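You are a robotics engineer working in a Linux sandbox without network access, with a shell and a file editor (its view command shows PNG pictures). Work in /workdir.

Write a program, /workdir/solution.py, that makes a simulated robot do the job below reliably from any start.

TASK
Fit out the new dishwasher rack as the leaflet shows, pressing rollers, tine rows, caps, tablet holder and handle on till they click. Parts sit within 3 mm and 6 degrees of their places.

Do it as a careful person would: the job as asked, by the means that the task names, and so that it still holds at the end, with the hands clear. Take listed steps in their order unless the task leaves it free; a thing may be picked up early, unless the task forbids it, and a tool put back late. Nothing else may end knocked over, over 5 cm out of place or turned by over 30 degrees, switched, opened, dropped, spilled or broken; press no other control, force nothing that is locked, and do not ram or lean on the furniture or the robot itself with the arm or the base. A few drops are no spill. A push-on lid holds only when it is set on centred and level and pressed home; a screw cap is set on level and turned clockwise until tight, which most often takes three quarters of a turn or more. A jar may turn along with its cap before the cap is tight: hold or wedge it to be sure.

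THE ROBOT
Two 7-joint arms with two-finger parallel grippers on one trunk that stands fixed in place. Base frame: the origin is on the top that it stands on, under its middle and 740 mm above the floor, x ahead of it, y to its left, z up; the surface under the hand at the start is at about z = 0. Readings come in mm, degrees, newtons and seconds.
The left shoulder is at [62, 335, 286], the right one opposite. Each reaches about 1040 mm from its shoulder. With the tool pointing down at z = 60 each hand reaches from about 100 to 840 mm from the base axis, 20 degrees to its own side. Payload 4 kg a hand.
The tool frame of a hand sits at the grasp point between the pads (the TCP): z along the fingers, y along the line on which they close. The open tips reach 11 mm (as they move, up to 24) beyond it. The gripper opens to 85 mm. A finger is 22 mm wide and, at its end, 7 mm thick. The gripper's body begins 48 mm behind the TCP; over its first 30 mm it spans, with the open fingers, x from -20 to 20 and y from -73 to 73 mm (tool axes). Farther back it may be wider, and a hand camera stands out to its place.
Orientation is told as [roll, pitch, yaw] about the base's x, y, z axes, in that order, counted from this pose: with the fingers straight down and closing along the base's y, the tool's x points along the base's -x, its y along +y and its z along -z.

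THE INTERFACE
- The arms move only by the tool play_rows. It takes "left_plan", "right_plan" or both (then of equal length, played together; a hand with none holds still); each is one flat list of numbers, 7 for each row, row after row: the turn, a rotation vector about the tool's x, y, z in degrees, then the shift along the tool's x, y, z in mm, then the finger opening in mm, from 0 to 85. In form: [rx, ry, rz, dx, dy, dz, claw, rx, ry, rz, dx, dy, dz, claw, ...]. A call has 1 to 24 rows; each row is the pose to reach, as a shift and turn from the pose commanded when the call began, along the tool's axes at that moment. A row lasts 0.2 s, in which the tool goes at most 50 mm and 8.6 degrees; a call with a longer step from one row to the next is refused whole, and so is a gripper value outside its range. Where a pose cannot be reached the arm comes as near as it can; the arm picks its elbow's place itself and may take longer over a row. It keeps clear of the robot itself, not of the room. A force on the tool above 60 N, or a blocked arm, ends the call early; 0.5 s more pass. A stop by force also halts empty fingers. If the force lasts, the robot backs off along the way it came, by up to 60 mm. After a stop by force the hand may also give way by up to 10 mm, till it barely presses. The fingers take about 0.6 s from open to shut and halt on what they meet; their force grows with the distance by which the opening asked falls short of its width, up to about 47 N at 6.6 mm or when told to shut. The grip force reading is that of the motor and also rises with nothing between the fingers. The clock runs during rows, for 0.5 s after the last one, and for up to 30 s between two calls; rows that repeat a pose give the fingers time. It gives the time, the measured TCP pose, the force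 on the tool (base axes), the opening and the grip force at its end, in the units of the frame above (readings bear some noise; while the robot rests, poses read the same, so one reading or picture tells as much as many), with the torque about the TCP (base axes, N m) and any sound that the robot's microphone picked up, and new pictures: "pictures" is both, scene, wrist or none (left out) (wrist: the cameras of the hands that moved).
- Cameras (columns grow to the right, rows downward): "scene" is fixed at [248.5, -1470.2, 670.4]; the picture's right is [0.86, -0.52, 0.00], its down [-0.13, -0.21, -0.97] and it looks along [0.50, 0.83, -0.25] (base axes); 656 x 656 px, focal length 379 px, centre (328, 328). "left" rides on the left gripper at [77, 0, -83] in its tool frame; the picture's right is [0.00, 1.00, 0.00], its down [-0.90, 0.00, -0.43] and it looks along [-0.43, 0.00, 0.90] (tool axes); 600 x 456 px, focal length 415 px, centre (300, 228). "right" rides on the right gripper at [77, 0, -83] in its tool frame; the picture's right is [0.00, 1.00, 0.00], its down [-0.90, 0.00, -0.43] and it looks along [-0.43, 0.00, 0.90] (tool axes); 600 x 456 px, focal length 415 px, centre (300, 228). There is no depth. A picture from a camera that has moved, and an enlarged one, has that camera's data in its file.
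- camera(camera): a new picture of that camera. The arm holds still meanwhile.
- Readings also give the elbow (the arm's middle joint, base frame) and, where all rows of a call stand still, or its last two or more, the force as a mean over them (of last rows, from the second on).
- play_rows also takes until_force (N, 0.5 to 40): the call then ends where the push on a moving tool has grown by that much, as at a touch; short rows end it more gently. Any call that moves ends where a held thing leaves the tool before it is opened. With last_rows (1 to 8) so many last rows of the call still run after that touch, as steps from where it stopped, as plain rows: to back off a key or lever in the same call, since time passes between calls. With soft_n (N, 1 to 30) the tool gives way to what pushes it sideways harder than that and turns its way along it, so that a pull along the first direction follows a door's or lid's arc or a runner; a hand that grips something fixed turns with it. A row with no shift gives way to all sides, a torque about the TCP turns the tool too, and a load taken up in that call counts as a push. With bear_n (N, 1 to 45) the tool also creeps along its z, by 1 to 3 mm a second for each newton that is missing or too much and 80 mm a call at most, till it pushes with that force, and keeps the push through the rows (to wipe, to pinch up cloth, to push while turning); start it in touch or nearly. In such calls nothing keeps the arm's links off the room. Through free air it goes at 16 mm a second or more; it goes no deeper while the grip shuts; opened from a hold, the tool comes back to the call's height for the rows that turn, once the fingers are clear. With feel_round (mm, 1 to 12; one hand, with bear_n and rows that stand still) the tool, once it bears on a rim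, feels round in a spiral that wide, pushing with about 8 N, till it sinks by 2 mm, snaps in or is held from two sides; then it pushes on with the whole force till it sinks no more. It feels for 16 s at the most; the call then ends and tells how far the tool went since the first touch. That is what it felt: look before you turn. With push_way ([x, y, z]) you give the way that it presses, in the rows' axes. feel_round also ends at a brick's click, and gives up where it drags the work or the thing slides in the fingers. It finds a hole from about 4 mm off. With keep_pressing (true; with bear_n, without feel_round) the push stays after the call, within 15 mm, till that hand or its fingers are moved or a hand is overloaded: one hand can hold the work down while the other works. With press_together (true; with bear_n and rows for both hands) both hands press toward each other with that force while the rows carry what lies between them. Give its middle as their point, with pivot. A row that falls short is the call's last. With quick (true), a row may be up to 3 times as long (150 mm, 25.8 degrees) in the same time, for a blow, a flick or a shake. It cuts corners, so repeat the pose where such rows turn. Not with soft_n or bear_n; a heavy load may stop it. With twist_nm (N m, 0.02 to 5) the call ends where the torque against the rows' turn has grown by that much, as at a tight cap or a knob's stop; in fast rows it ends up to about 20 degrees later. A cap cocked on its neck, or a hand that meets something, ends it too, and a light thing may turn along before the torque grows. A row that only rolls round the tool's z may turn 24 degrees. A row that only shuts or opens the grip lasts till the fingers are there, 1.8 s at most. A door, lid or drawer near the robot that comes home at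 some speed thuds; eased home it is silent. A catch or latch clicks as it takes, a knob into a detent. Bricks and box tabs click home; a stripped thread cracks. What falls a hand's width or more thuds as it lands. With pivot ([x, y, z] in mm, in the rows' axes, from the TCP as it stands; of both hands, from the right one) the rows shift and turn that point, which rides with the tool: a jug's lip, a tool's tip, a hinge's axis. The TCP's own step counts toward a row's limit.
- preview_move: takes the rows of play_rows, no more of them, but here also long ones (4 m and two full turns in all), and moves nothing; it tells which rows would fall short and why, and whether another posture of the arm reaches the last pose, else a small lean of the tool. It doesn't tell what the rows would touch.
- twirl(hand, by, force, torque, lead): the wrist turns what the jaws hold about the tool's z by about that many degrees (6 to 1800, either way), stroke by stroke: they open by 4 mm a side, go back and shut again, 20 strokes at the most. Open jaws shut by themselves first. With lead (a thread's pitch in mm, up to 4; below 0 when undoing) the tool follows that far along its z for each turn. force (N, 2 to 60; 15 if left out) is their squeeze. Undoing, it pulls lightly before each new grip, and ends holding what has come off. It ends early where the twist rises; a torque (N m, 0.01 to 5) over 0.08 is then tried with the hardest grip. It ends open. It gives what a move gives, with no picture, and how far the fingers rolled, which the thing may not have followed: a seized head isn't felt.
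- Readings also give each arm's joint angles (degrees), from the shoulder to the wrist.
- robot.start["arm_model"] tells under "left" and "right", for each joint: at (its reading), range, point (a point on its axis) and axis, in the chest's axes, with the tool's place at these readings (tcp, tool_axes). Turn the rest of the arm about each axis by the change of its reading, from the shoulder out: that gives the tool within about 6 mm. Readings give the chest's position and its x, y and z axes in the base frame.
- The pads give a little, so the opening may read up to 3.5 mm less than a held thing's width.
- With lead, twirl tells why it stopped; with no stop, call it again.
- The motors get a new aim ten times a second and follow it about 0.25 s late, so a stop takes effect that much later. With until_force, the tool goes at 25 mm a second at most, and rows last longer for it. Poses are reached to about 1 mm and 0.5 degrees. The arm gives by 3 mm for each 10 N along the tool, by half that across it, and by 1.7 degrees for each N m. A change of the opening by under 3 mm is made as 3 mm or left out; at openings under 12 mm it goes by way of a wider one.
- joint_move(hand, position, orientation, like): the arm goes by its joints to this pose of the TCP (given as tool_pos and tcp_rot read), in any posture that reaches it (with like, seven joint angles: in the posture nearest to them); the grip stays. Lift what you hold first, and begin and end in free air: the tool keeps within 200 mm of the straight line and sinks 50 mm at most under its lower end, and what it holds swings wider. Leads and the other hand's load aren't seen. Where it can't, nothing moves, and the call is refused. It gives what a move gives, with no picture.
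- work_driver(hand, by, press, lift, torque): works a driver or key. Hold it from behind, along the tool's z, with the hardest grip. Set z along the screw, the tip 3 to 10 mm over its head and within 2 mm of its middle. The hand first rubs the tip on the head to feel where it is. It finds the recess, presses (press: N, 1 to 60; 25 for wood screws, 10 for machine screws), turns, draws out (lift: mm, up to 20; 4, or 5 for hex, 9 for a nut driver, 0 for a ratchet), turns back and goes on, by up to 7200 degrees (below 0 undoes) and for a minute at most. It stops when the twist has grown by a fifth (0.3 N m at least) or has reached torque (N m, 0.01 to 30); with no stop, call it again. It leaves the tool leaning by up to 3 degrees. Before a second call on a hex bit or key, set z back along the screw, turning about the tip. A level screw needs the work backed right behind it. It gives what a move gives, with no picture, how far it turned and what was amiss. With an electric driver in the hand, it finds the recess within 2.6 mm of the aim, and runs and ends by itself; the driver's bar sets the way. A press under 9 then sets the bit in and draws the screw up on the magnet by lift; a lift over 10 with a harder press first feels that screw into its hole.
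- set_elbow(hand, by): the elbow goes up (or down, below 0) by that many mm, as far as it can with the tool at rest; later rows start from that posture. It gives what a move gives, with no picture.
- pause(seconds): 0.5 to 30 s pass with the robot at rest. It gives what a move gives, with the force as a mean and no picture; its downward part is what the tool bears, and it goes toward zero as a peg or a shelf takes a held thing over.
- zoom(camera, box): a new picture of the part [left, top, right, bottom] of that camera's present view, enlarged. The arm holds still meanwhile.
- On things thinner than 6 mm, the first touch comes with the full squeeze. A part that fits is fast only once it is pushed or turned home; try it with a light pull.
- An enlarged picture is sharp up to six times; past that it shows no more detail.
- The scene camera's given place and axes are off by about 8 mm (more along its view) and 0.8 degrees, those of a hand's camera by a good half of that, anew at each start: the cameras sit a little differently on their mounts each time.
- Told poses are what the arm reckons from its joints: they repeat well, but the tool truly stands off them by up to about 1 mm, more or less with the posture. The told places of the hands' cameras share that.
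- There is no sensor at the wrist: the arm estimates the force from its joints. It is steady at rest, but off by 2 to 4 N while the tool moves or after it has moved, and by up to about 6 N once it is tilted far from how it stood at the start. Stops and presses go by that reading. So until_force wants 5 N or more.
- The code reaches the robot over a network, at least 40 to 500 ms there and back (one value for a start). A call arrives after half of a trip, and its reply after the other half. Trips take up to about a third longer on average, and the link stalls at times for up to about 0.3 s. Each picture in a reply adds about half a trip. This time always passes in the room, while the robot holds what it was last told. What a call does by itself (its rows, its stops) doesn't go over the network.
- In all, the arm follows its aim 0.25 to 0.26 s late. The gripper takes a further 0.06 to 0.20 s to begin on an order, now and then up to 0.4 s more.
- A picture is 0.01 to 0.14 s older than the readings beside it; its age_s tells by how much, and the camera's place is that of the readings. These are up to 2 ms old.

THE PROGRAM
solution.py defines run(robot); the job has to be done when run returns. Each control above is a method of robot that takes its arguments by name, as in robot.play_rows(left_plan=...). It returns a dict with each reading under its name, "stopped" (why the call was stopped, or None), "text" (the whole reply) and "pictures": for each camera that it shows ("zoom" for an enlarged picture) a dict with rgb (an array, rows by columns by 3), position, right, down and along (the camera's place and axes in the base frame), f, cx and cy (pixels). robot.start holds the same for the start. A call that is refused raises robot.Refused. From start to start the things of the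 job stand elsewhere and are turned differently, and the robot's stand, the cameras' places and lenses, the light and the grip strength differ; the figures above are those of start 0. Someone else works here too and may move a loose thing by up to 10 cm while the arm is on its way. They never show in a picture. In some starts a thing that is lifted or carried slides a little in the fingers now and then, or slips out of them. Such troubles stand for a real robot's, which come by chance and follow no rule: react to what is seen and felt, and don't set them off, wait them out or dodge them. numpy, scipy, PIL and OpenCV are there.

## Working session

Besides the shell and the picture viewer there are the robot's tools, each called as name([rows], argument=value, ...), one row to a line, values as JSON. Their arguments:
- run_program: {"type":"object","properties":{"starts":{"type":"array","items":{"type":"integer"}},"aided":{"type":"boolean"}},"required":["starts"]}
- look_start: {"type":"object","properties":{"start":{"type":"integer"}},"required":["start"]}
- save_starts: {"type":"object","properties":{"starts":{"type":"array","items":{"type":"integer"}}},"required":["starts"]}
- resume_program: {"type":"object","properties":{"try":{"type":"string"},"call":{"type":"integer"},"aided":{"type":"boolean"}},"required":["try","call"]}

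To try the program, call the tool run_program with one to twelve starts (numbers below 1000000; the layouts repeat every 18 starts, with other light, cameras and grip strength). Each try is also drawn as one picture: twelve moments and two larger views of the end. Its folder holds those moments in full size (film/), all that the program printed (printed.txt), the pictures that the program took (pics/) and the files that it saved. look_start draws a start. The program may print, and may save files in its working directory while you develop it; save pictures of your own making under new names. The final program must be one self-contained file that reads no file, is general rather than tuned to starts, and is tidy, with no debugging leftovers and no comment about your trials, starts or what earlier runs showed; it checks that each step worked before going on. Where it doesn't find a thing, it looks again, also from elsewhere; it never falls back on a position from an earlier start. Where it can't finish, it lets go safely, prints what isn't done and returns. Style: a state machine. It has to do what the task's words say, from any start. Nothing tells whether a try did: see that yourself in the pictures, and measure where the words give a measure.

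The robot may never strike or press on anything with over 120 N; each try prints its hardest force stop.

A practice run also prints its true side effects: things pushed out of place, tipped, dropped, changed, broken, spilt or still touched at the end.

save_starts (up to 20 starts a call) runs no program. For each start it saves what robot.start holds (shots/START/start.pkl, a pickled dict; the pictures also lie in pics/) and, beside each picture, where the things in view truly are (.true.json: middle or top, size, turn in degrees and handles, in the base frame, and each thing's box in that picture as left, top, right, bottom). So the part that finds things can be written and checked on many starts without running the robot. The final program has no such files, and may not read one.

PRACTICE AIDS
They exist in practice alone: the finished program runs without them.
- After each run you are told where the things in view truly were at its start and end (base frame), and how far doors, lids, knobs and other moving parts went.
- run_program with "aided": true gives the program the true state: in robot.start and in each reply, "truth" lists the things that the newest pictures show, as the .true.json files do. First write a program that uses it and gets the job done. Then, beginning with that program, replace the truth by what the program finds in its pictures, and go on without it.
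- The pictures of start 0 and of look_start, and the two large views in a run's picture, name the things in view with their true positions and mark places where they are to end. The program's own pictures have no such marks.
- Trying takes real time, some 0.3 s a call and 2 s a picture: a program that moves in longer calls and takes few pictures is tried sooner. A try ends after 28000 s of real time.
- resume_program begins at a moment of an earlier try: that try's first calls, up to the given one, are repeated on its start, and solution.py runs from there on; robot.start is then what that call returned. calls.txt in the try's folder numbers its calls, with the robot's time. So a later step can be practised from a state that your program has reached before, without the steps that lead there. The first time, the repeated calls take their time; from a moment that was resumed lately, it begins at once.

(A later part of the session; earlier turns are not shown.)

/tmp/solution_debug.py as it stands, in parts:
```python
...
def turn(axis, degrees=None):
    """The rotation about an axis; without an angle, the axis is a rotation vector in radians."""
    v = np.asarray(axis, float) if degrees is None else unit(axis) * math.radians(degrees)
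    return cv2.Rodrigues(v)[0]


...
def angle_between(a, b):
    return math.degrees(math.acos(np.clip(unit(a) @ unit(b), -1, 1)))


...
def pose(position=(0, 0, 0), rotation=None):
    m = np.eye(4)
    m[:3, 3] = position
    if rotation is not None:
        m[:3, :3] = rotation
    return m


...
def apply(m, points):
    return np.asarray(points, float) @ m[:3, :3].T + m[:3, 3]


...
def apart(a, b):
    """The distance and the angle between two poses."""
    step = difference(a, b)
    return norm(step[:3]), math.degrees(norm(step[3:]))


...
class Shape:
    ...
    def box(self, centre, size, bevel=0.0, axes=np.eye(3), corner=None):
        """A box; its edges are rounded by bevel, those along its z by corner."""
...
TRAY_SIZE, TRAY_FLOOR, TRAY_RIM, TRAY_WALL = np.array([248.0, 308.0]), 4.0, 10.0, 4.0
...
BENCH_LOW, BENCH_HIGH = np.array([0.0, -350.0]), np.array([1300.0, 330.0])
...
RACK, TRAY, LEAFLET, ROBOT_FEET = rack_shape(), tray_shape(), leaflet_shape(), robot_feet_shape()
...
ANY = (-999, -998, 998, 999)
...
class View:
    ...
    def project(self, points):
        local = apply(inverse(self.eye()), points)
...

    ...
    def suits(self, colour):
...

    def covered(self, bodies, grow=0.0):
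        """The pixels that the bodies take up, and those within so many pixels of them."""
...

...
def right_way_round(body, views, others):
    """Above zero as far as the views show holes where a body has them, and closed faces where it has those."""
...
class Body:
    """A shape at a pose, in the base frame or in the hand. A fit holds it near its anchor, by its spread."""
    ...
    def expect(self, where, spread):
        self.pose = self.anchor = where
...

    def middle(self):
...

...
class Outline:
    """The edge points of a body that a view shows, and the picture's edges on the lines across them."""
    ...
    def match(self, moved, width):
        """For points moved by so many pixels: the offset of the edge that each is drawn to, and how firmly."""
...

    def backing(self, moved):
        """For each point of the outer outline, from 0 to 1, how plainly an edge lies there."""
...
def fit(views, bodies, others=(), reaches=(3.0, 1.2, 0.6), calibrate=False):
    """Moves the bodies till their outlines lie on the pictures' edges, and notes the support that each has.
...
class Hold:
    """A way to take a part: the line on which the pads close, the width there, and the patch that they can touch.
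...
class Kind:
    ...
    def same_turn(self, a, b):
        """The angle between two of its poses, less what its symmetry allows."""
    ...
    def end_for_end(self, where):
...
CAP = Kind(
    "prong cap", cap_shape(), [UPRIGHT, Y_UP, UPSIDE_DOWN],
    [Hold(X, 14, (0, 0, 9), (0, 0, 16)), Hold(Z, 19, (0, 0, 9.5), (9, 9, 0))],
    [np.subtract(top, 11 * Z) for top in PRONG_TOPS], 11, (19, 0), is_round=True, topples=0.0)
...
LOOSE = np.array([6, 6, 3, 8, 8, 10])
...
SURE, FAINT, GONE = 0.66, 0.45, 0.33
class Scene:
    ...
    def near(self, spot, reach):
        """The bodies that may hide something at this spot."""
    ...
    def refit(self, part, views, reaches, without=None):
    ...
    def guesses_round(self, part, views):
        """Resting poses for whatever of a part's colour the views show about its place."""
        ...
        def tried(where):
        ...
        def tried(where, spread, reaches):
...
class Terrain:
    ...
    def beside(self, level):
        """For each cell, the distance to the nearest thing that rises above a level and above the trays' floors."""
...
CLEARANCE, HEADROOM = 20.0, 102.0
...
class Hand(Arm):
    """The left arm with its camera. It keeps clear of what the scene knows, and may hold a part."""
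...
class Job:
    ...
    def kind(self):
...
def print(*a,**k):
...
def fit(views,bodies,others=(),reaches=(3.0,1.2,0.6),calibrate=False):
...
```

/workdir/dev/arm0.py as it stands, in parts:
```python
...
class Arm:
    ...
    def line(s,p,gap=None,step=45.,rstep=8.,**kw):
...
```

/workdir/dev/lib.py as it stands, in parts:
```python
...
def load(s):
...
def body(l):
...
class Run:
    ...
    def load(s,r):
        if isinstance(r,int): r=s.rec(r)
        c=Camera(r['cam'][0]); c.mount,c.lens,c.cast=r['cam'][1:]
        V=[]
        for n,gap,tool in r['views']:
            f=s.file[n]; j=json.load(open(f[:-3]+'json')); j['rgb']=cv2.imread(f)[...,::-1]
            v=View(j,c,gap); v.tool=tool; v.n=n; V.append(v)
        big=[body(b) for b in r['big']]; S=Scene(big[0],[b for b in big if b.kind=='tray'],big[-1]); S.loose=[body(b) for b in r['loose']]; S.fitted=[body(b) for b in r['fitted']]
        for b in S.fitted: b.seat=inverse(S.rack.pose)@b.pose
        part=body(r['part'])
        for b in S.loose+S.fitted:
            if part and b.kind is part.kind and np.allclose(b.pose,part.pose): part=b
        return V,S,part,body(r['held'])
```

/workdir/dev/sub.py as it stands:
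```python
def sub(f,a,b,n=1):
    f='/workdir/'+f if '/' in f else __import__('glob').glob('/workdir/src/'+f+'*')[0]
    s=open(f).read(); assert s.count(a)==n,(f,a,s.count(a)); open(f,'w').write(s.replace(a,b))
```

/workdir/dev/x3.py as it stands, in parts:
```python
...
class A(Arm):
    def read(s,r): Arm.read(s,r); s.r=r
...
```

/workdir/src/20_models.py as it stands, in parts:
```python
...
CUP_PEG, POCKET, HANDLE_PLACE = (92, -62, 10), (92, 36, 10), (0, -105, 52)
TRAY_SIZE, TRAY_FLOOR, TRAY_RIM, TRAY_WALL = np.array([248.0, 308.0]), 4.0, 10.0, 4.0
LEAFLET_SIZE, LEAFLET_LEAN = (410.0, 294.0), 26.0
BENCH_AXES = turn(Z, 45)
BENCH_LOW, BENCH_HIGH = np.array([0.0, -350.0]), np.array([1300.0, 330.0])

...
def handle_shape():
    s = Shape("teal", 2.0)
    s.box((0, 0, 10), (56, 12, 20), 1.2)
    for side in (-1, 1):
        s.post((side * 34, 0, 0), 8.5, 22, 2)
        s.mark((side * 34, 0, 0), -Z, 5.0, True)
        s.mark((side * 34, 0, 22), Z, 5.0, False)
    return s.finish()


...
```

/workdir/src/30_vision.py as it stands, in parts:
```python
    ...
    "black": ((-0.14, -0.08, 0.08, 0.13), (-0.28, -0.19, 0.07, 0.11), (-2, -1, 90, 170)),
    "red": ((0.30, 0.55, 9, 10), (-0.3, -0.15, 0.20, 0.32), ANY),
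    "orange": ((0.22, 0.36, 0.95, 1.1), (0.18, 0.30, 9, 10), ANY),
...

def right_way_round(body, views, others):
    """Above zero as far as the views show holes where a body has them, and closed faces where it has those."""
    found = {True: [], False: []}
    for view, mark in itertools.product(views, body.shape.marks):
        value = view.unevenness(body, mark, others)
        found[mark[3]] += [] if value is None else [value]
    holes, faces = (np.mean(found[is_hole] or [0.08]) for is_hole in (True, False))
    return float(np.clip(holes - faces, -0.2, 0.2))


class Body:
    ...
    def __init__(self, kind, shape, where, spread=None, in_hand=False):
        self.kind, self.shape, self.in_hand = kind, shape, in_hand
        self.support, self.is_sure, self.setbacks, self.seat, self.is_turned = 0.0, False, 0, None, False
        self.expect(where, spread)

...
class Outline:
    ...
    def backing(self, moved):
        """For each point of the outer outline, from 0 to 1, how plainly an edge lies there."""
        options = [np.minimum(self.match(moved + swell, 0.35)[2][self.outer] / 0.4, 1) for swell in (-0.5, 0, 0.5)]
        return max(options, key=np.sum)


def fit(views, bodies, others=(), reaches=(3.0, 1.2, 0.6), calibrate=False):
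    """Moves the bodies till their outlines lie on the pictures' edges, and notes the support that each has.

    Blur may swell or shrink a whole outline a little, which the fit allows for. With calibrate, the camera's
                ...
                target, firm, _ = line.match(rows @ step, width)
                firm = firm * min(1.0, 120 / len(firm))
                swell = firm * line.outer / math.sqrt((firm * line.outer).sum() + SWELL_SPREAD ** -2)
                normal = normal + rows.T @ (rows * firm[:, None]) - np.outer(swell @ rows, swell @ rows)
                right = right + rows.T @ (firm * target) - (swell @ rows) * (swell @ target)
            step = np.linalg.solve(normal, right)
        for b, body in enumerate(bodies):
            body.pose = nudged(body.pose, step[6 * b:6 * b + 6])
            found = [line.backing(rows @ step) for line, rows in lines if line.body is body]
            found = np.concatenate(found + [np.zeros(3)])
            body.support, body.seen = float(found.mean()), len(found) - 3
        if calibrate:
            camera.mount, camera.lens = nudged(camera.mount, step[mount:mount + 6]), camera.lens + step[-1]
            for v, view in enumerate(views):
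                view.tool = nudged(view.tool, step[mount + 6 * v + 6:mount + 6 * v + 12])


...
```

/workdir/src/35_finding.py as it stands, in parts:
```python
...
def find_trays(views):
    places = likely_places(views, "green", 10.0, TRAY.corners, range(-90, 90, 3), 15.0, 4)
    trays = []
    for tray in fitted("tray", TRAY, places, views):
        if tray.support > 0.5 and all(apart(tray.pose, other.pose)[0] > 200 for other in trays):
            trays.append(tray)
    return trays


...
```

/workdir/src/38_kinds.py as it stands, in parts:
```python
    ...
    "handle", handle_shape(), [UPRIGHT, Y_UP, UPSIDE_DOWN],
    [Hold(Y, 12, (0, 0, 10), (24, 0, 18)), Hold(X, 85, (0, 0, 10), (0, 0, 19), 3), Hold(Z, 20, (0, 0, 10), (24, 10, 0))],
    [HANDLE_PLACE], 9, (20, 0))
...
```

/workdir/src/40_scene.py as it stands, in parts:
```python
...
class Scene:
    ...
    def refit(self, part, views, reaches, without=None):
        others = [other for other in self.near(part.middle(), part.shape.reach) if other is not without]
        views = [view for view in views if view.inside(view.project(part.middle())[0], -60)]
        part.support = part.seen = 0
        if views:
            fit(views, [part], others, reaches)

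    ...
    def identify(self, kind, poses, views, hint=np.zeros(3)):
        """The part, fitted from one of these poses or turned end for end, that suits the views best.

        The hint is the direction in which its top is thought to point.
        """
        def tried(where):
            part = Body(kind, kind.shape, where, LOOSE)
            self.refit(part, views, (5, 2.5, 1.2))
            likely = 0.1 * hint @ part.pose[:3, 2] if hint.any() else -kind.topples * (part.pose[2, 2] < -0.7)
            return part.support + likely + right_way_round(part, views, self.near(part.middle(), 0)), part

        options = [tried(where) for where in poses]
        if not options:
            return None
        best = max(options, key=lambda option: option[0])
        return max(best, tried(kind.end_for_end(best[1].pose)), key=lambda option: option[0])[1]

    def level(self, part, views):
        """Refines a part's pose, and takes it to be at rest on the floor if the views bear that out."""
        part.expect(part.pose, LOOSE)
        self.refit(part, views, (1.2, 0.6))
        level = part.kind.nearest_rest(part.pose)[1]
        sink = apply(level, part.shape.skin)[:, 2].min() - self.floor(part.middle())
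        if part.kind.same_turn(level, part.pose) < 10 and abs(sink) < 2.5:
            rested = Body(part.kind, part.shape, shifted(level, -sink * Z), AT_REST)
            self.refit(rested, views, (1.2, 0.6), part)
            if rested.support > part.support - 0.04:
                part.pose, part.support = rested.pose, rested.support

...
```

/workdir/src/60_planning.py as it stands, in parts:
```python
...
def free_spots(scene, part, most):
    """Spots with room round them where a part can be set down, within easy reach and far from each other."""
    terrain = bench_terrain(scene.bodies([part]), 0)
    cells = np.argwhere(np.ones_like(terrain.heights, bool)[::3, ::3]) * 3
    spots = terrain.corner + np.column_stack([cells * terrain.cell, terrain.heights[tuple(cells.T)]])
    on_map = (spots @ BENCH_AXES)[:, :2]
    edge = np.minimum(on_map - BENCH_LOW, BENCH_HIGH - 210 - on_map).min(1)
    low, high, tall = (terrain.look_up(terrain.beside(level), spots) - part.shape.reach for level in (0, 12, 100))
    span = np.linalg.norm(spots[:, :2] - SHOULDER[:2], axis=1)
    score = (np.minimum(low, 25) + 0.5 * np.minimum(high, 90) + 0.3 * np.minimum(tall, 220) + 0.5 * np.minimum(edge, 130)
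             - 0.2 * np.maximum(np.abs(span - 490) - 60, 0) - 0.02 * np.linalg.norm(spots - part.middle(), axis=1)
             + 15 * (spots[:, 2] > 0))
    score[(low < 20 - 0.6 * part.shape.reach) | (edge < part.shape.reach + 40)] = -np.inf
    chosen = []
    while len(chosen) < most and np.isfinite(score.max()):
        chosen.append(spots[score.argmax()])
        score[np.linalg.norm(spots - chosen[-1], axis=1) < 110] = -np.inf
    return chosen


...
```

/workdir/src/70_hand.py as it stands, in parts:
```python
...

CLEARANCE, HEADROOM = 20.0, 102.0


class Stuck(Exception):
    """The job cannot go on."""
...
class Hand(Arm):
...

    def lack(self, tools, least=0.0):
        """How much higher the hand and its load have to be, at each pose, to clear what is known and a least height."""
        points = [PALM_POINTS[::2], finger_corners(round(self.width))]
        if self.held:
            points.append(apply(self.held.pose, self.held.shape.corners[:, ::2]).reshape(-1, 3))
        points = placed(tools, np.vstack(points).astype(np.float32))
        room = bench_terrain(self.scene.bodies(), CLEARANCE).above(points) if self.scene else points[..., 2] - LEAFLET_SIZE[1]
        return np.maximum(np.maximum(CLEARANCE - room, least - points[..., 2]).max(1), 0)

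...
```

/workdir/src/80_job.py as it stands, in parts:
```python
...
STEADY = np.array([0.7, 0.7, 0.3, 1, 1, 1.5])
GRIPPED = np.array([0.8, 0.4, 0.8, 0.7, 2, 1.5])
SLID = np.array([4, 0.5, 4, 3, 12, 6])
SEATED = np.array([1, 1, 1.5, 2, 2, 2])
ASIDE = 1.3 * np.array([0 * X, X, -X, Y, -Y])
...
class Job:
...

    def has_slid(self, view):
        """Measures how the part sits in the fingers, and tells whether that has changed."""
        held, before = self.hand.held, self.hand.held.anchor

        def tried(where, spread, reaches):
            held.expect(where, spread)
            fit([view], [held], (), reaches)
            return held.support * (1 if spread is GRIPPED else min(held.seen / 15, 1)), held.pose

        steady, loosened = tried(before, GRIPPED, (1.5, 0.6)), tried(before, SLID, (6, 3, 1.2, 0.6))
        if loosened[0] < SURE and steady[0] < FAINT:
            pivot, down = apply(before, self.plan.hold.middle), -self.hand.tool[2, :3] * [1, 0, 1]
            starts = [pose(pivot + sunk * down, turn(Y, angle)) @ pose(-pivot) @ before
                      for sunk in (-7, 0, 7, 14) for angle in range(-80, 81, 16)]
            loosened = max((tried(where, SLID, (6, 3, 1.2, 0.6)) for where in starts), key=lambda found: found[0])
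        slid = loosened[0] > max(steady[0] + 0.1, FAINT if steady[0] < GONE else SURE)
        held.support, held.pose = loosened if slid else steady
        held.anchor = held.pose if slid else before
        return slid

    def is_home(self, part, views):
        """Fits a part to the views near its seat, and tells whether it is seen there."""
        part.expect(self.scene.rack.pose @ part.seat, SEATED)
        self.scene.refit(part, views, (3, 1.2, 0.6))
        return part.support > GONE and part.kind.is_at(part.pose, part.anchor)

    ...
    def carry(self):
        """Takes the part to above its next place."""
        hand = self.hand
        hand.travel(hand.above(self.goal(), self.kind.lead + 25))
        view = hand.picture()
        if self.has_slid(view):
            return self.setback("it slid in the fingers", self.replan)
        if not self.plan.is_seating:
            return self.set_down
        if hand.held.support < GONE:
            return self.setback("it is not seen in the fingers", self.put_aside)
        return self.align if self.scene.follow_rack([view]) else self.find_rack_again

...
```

```bash
cd /workdir; cp -r src /tmp/src_024; cat > /tmp/e.py <<'E'
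exec(open('dev/sub.py').read())
sub('20','np.array([248.0, 308.0]), 4.0, 10.0, 4.0','np.array([248.0, 308.0]), 4.0, 12.7, 4.0')
sub('20','s.box((0, 0, 10), (56, 12, 20), 1.2)','s.box((0, 0, 10), (56, 14, 20), 1.2)')
sub('20','BENCH_LOW, BENCH_HIGH = np.array([0.0, -350.0]), np.array([1300.0, 330.0])','BENCH_LOW, BENCH_HIGH, BACK_WALL = np.array([0.0, -350.0]), np.array([1300.0, 330.0]), 430.0')
sub('38','[Hold(Y, 12, (0, 0, 10), (24, 0, 18)), Hold(X, 85','[Hold(Y, 14, (0, 0, 10), (24, 0, 18)), Hold(X, 85')
sub('35','"green", 10.0, TRAY.corners','"green", TRAY_RIM, TRAY.corners')
sub('30','"red": ((0.30, 0.55, 9, 10), (-0.3, -0.15, 0.20, 0.32), ANY)','"red": ((0.22, 0.42, 9, 10), (-0.3, -0.15, 0.19, 0.28), ANY)')
sub('40','''        options = [tried(where) for where in poses]
        if not options:
            return None
        best = max(options, key=lambda option: option[0])
        return max(best, tried(kind.end_for_end(best[1].pose)), key=lambda option: option[0])[1]
''','''        options = [tried(where) for where in poses]
        options += [tried(kind.end_for_end(part.pose)) for _, part in options]
        return max(options, key=lambda option: option[0], default=(0, None))[1]
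''')
sub('40','if rested.support > part.support - 0.04:','if rested.support > part.support - (0.1 if sink < 0 else 0.04):')
sub('60','terrain.beside(level), spots) - part.shape.reach for level in (0, 12, 100))','terrain.beside(level), spots) - part.shape.reach for level in (0, TRAY_RIM + 1, 100))')
E
python3 /tmp/e.py; cat > dev/i1.py <<'E'
exec(open('/workdir/dev/lib.py').read())
# re-identify caps in recorded inspect states, show margin lying vs standing and end vs end
for name in sys.argv[1:]:
    run=Run(name); out=[]
    for i,r in enumerate(run.R):
        if r['state']!='inspect' or not r['part'] or r['part'][0]!='prong cap' or len(r['views'])<2: continue
        V,S,part,held=run.load(r)
        if part not in S.loose: continue
        S.loose.remove(part); prev=run.R[i-1]['part'][1]
        res=[]
        for w in [prev,*S.guesses_round(part,V)]:
            for k in range(2):
                b=Body(CAP,CAP.shape,w,LOOSE); S.refit(b,V,(5,2.5,1.2)); res.append((b.support+right_way_round(b,V,S.near(b.middle(),0)),b)); w=CAP.end_for_end(b.pose)
        best=max(res,key=lambda o:o[0]); other=max([o[0] for o in res if CAP.same_turn(o[1].pose,best[1].pose)>30],default=0)
        out.append('%d:%.0f/%.2f'%(r['n'],angle_between(best[1].pose[:3,2],Z),best[0]-other))
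    print(name,' '.join(out))
E
python3 dev/i1.py 024_start3 024_start5 024_start7 & python3 dev/i1.py 024_start12 024_start13 024_start16; wait
```

```text
024_start12 524:91/0.21 560:90/0.20 591:90/0.20 632:91/0.19 696:90/0.16 708:90/0.19 737:90/0.19 796:90/0.21 824:90/0.24 870:90/0.20 915:90/0.19 953:90/0.18
024_start13 518:90/0.22 544:90/0.17 610:89/0.27 637:90/0.17 673:90/0.21 682:90/0.29 709:90/0.21 778:89/0.16 858:89/0.18
024_start16 507:90/0.41 535:91/0.18 604:90/0.18 635:90/0.15 683:91/0.18 727:91/0.19 757:91/0.17 827:90/0.19 857:91/0.20 903:90/0.21
024_start3 578:90/0.24 649:90/0.18 679:91/0.22 758:91/0.21 785:91/0.21 818:90/0.21 876:91/0.29 903:91/0.17 947:90/0.24 974:91/0.16 1027:91/0.12 1117:90/0.03 1146:91/0.18 1199:91/0.18 1283:91/0.19 1330:93/0.14 1336:89/0.18 1342:94/0.18 1348:89/0.13 1353:93/0.12 1359:90/0.11 1364:95/0.11 1370:89/0.13 1375:94/0.06 1381:89/0.11 1386:94/0.09 1392:94/0.08 1399:89/0.11 1404:93/0.13 1410:96/0.05 1417:89/0.12 1424:95/0.08 1436:89/0.09 1443:94/0.17 1452:89/0.13 1457:94/0.07
024_start5 504:90/0.18 532:90/0.19 578:89/0.24 600:89/0.37 626:90/0.22 651:89/0.22 678:89/0.23 708:90/0.17 787:90/0.20 815:90/0.22 873:90/0.19 903:90/0.18 973:90/0.17 1079:90/0.19 1125:113/0.29 1151:111/0.28 1163:111/0.10 1172:67/0.00 1181:112/0.17 1189:113/0.17 1196:98/0.09 1205:68/0.03 1212:111/0.15 1219:124/0.01 1227:8/0.03 1236:112/0.05 1245:111/0.15 1253:114/0.29 1260:10/0.01 1267:113/0.22 1275:113/0.20 1283:97/0.08 1293:113/0.01 1302:112/0.17
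024_start7 520:89/0.28 549:90/0.20 591:90/0.10 619:91/0.18 661:91/0.16 680:89/0.12 689:91/0.19 740:92/0.23 808:1/0.15
```

```bash
cd /workdir; cat > /tmp/e.py <<'E'
exec(open('dev/sub.py').read())
sub('30','''        return max(options, key=np.sum)
''','''        return max(options, key=np.sum)

    def creases(self, moved):
        """The same for each point of the edges within the outline."""
        return np.minimum(self.match(moved, 0.35)[2][~self.outer] / 0.25, 1)
''')
sub('30','''            found = [line.backing(rows @ step) for line, rows in lines if line.body is body]
            found = np.concatenate(found + [np.zeros(3)])
            body.support, body.seen = float(found.mean()), len(found) - 3
''','''            outer, inner = (np.concatenate([np.zeros(3)] + [measure(line, rows @ step) for line, rows in lines if line.body is body])
                            for measure in (Outline.backing, Outline.creases))
            body.support, body.creases, body.seen = float(outer.mean()), float(inner.mean()), len(outer) - 3
''')
sub('30','''        self.support, self.is_sure, self.setbacks, self.seat, self.is_turned = 0.0, False, 0, None, False
''','''        self.support, self.creases, self.seen = 0.0, 0.0, 0
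        self.is_sure, self.is_turned, self.setbacks, self.seat = False, False, 0, None
''')
sub('40','part.support = part.seen = 0','part.support = part.creases = part.seen = 0')
sub('dev/i1.py','b.support+right','b.support+0.25*b.creases+right')
E
python3 /tmp/e.py; python3 dev/i1.py 024_start3 024_start5 024_start7 & python3 dev/i1.py 024_start12 024_start13 024_start16; wait
```

```text
024_start12 524:91/0.27 560:90/0.25 591:90/0.27 632:91/0.25 696:90/0.25 708:90/0.20 737:90/0.24 796:90/0.28 824:90/0.30 870:90/0.26 915:90/0.26 953:90/0.22
024_start13 518:90/0.26 544:90/0.23 610:89/0.31 637:90/0.21 673:90/0.23 682:90/0.31 709:90/0.26 778:89/0.23 858:89/0.18
024_start16 507:90/0.40 535:91/0.24 604:90/0.23 635:90/0.21 683:91/0.24 727:91/0.20 757:91/0.22 827:90/0.24 857:91/0.26 903:90/0.22
024_start3 578:90/0.27 649:90/0.25 679:91/0.29 758:91/0.24 785:91/0.28 818:90/0.24 876:91/0.34 903:91/0.23 947:90/0.26 974:91/0.22 1027:91/0.14 1117:90/0.05 1146:91/0.24 1199:91/0.24 1283:91/0.27 1330:93/0.09 1336:89/0.22 1342:94/0.13 1348:89/0.19 1353:93/0.07 1359:90/0.16 1364:95/0.06 1370:89/0.17 1375:94/0.02 1381:90/0.16 1386:94/0.03 1392:94/0.03 1399:89/0.17 1404:93/0.08 1410:96/0.01 1417:89/0.17 1424:95/0.04 1436:89/0.15 1443:94/0.12 1452:89/0.18 1457:94/0.03
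024_start5 504:90/0.21 532:90/0.25 578:89/0.30 600:89/0.40 626:90/0.28 651:89/0.27 678:89/0.27 708:90/0.23 787:90/0.25 815:90/0.27 873:90/0.25 903:90/0.23 973:90/0.25 1079:90/0.24 1125:113/0.37 1151:111/0.30 1163:111/0.15 1172:112/0.00 1181:112/0.25 1189:113/0.23 1196:98/0.08 1205:68/0.04 1212:111/0.20 1219:124/0.08 1227:123/0.05 1236:112/0.04 1245:111/0.19 1253:114/0.32 1260:171/0.01 1267:113/0.28 1275:113/0.28 1283:97/0.07 1293:113/0.05 1302:112/0.25
024_start7 520:89/0.31 549:90/0.25 591:90/0.11 619:91/0.24 661:91/0.24 680:89/0.15 689:91/0.25 740:92/0.28 808:1/0.20
```

```bash
cd /workdir; cat > /tmp/e.py <<'E'
exec(open('dev/sub.py').read())
sub('40','return part.support + likely + right_way_round(part, views, self.near(part.middle(), 0)), part','return merit(part, views, self.near(part.middle(), 0)) + likely, part')
sub('30','''def right_way_round(body, views, others):
    """Above zero as far as the views show holes where a body has them, and closed faces where it has those."""
''','''def merit(body, views, others):
    """How well a fitted pose suits the views: by the outline, the creases, and holes and closed faces where they belong."""
''')
sub('30','return float(np.clip(holes - faces, -0.2, 0.2))','return body.support * min(body.seen / 15, 1) + 0.25 * body.creases + float(np.clip(holes - faces, -0.2, 0.2))')
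s=open('src/80_job.py').read(); a=s.index('    def has_slid'); b=s.index('    def is_home')
s=s[:a]+s[b:]; s=s.replace('self.has_slid(view)','hand.has_slid(view, self.plan.hold)').replace('''GRIPPED = np.array([0.8, 0.4, 0.8, 0.7, 2, 1.5])
SLID = np.array([4, 0.5, 4, 3, 12, 6])
''','')
open('src/80_job.py','w').write(s)
sub('70','''CLEARANCE, HEADROOM = 20.0, 102.0
''','''CLEARANCE, HEADROOM = 20.0, 102.0
GRIPPED = np.array([0.8, 0.4, 0.8, 0.7, 2, 1.5])
SLID = np.array([4, 0.5, 4, 3, 12, 6])
''')
sub('70','''    def lack(self''','''    def has_slid(self, view, hold):
        """Measures how the part sits in the fingers, and tells whether that has changed.

        Gloss and shade can hide some of a part, so only its colour where none should be counts as a change.
        """
        held, before = self.held, self.held.anchor

        def tried(where, spread, reaches):
            held.expect(where, spread)
            fit([view], [held], (), reaches)
            return merit(held, [view], ()), copy.copy(held)

        steady, starts = tried(before, GRIPPED, (1.5, 0.6))[1], [before]
        if steady.support < FAINT:
            pivot, down = apply(before, hold.middle), -self.tool[2, :3] * [1, 0, 1]
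            starts += [pose(pivot + sunk * down, turn(Y, angle)) @ pose(-pivot) @ before
                       for sunk in (-7, 0, 7, 14) for angle in range(-96, 97, 16)]
        moved = max((tried(where, SLID, (6, 3, 1.2, 0.6)) for where in starts), key=lambda found: found[0])[1]
        scale = view.f / view.project(apply(view.tool, steady.middle()))[1]
        beyond = view.covered([moved]) & ~view.covered([steady, view.foreground[0]], 0.7 * scale)
        area = view.suits(held.shape.colour)[beyond].sum() / scale ** 2
        slid = moved.support > max(steady.support + 0.1, FAINT) and area > 10
        best = moved if slid else steady
        held.support, held.pose, held.anchor = best.support, best.pose, best.pose if slid else before
        DBG=(steady,moved,area); self.dbg=DBG
        return slid

    def lack(self''')
E
python3 /tmp/e.py; cat > dev/h3.py <<'E'
exec(open('/workdir/dev/lib.py').read())
for name in sys.argv[2:]:
    run=Run(name); out=[]; anchor=None; done=False
    for i,r in enumerate(run.R):
        if r['state']=='grasp' and r['held']: anchor=r['held']; done=False
        if r['state'] in('insert','set_down'): done=True
        if r['state'] not in('carry','align') or not r['views'] or done or sys.argv[1] not in anchor[0]+'*': continue
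        V,S,part,held=run.load(r); v=V[-1]; held=body(anchor); v.foreground.append(held)
        h=Hand.__new__(Hand); h.held=held; h.tool=v.tool
        hold=min(held.kind.holds,key=lambda k:abs(k.width-v.gap))
        slid=h.has_slid(v,hold); s,m,a=h.dbg
        if slid or s.support<.6 or m.support>s.support+.1: out.append('%d:%s %.2f/%.2f n%d a%.0f %s%s'%(v.n,anchor[0][-3:],s.support,m.support,s.seen,a,'%.0f,%.0f'%apart(m.pose,anchor[1]),' SLID' if slid else ''))
    print(name,'; '.join(out))
E
python3 dev/h3.py '*' 024_start3 024_start5 024_start7 & python3 dev/h3.py '*' 024_start12 024_start13 024_start16; wait
```

```text
Traceback (most recent call last):
  File "/workdir/dev/h3.py", line 10, in <module>
    hold=min(held.kind.holds,key=lambda k:abs(k.width-v.gap))
  File "/workdir/dev/h3.py", line 10, in <lambda>
    hold=min(held.kind.holds,key=lambda k:abs(k.width-v.gap))
                                                      ^^^^^
AttributeError: 'View' object has no attribute 'gap'
Traceback (most recent call last):
  File "/workdir/dev/h3.py", line 10, in <module>
    hold=min(held.kind.holds,key=lambda k:abs(k.width-v.gap))
  File "/workdir/dev/h3.py", line 10, in <lambda>
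    hold=min(held.kind.holds,key=lambda k:abs(k.width-v.gap))
                                                      ^^^^^
AttributeError: 'View' object has no attribute 'gap'
```

```bash
cd /workdir; sed -i 's/v.tool=tool; v.n=n;/v.tool=tool; v.n=n; v.gap=gap;/' dev/lib.py; python3 dev/h3.py '*' 024_start3 024_start5 024_start7 & python3 dev/h3.py '*' 024_start12 024_start13 024_start16; wait
```

```text
024_start12 402:row 0.84/0.95 n248 a73 8,1 SLID; 408:row 0.62/0.96 n247 a176 10,3 SLID; 977:cap 0.60/0.85 n15 a0 6,10; 994:cap 0.31/0.87 n18 a13 2,0 SLID; 996:cap 0.25/0.85 n16 a9 3,0; 998:cap 0.21/0.86 n17 a7 2,1
024_start13 245:lip 0.53/0.53 n107 a0 2,3
024_start16 103:lip 0.51/0.51 n128 a0 1,2; 877:cap 0.72/0.86 n22 a0 2,9; 879:cap 0.69/0.85 n22 a0 2,9
024_start3 146:lip 0.53/0.55 n115 a0 1,2; 175:lip 0.54/0.54 n139 a0 1,1; 228:lip 0.46/0.50 n161 a0 2,2; 590:cap 0.09/0.87 n13 a24 3,3 SLID; 592:cap 0.03/0.88 n13 a21 11,80 SLID; 594:cap 0.16/0.83 n14 a24 17,102 SLID; 694:cap 0.35/0.83 n12 a13 4,1 SLID; 696:cap 0.30/0.90 n13 a14 3,1 SLID; 698:cap 0.18/0.91 n13 a14 3,2 SLID
024_start5 919:cap 0.73/0.87 n22 a0 4,9; 926:cap 0.72/0.83 n22 a0 3,9
024_start7 146:lip 0.66/0.77 n108 a4 3,3; 252:lip 0.66/0.77 n152 a0 2,2; 292:lip 0.45/0.47 n152 a0 1,1; 705:cap 0.75/0.88 n20 a0 3,8; 707:cap 0.74/0.86 n20 a0 3,8; 716:cap 0.70/0.87 n21 a0 3,8; 753:cap 0.40/0.86 n16 a28 10,77 SLID; 755:cap 0.34/0.90 n17 a17 7,93 SLID; 757:cap 0.36/0.86 n17 a22 10,78 SLID
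```

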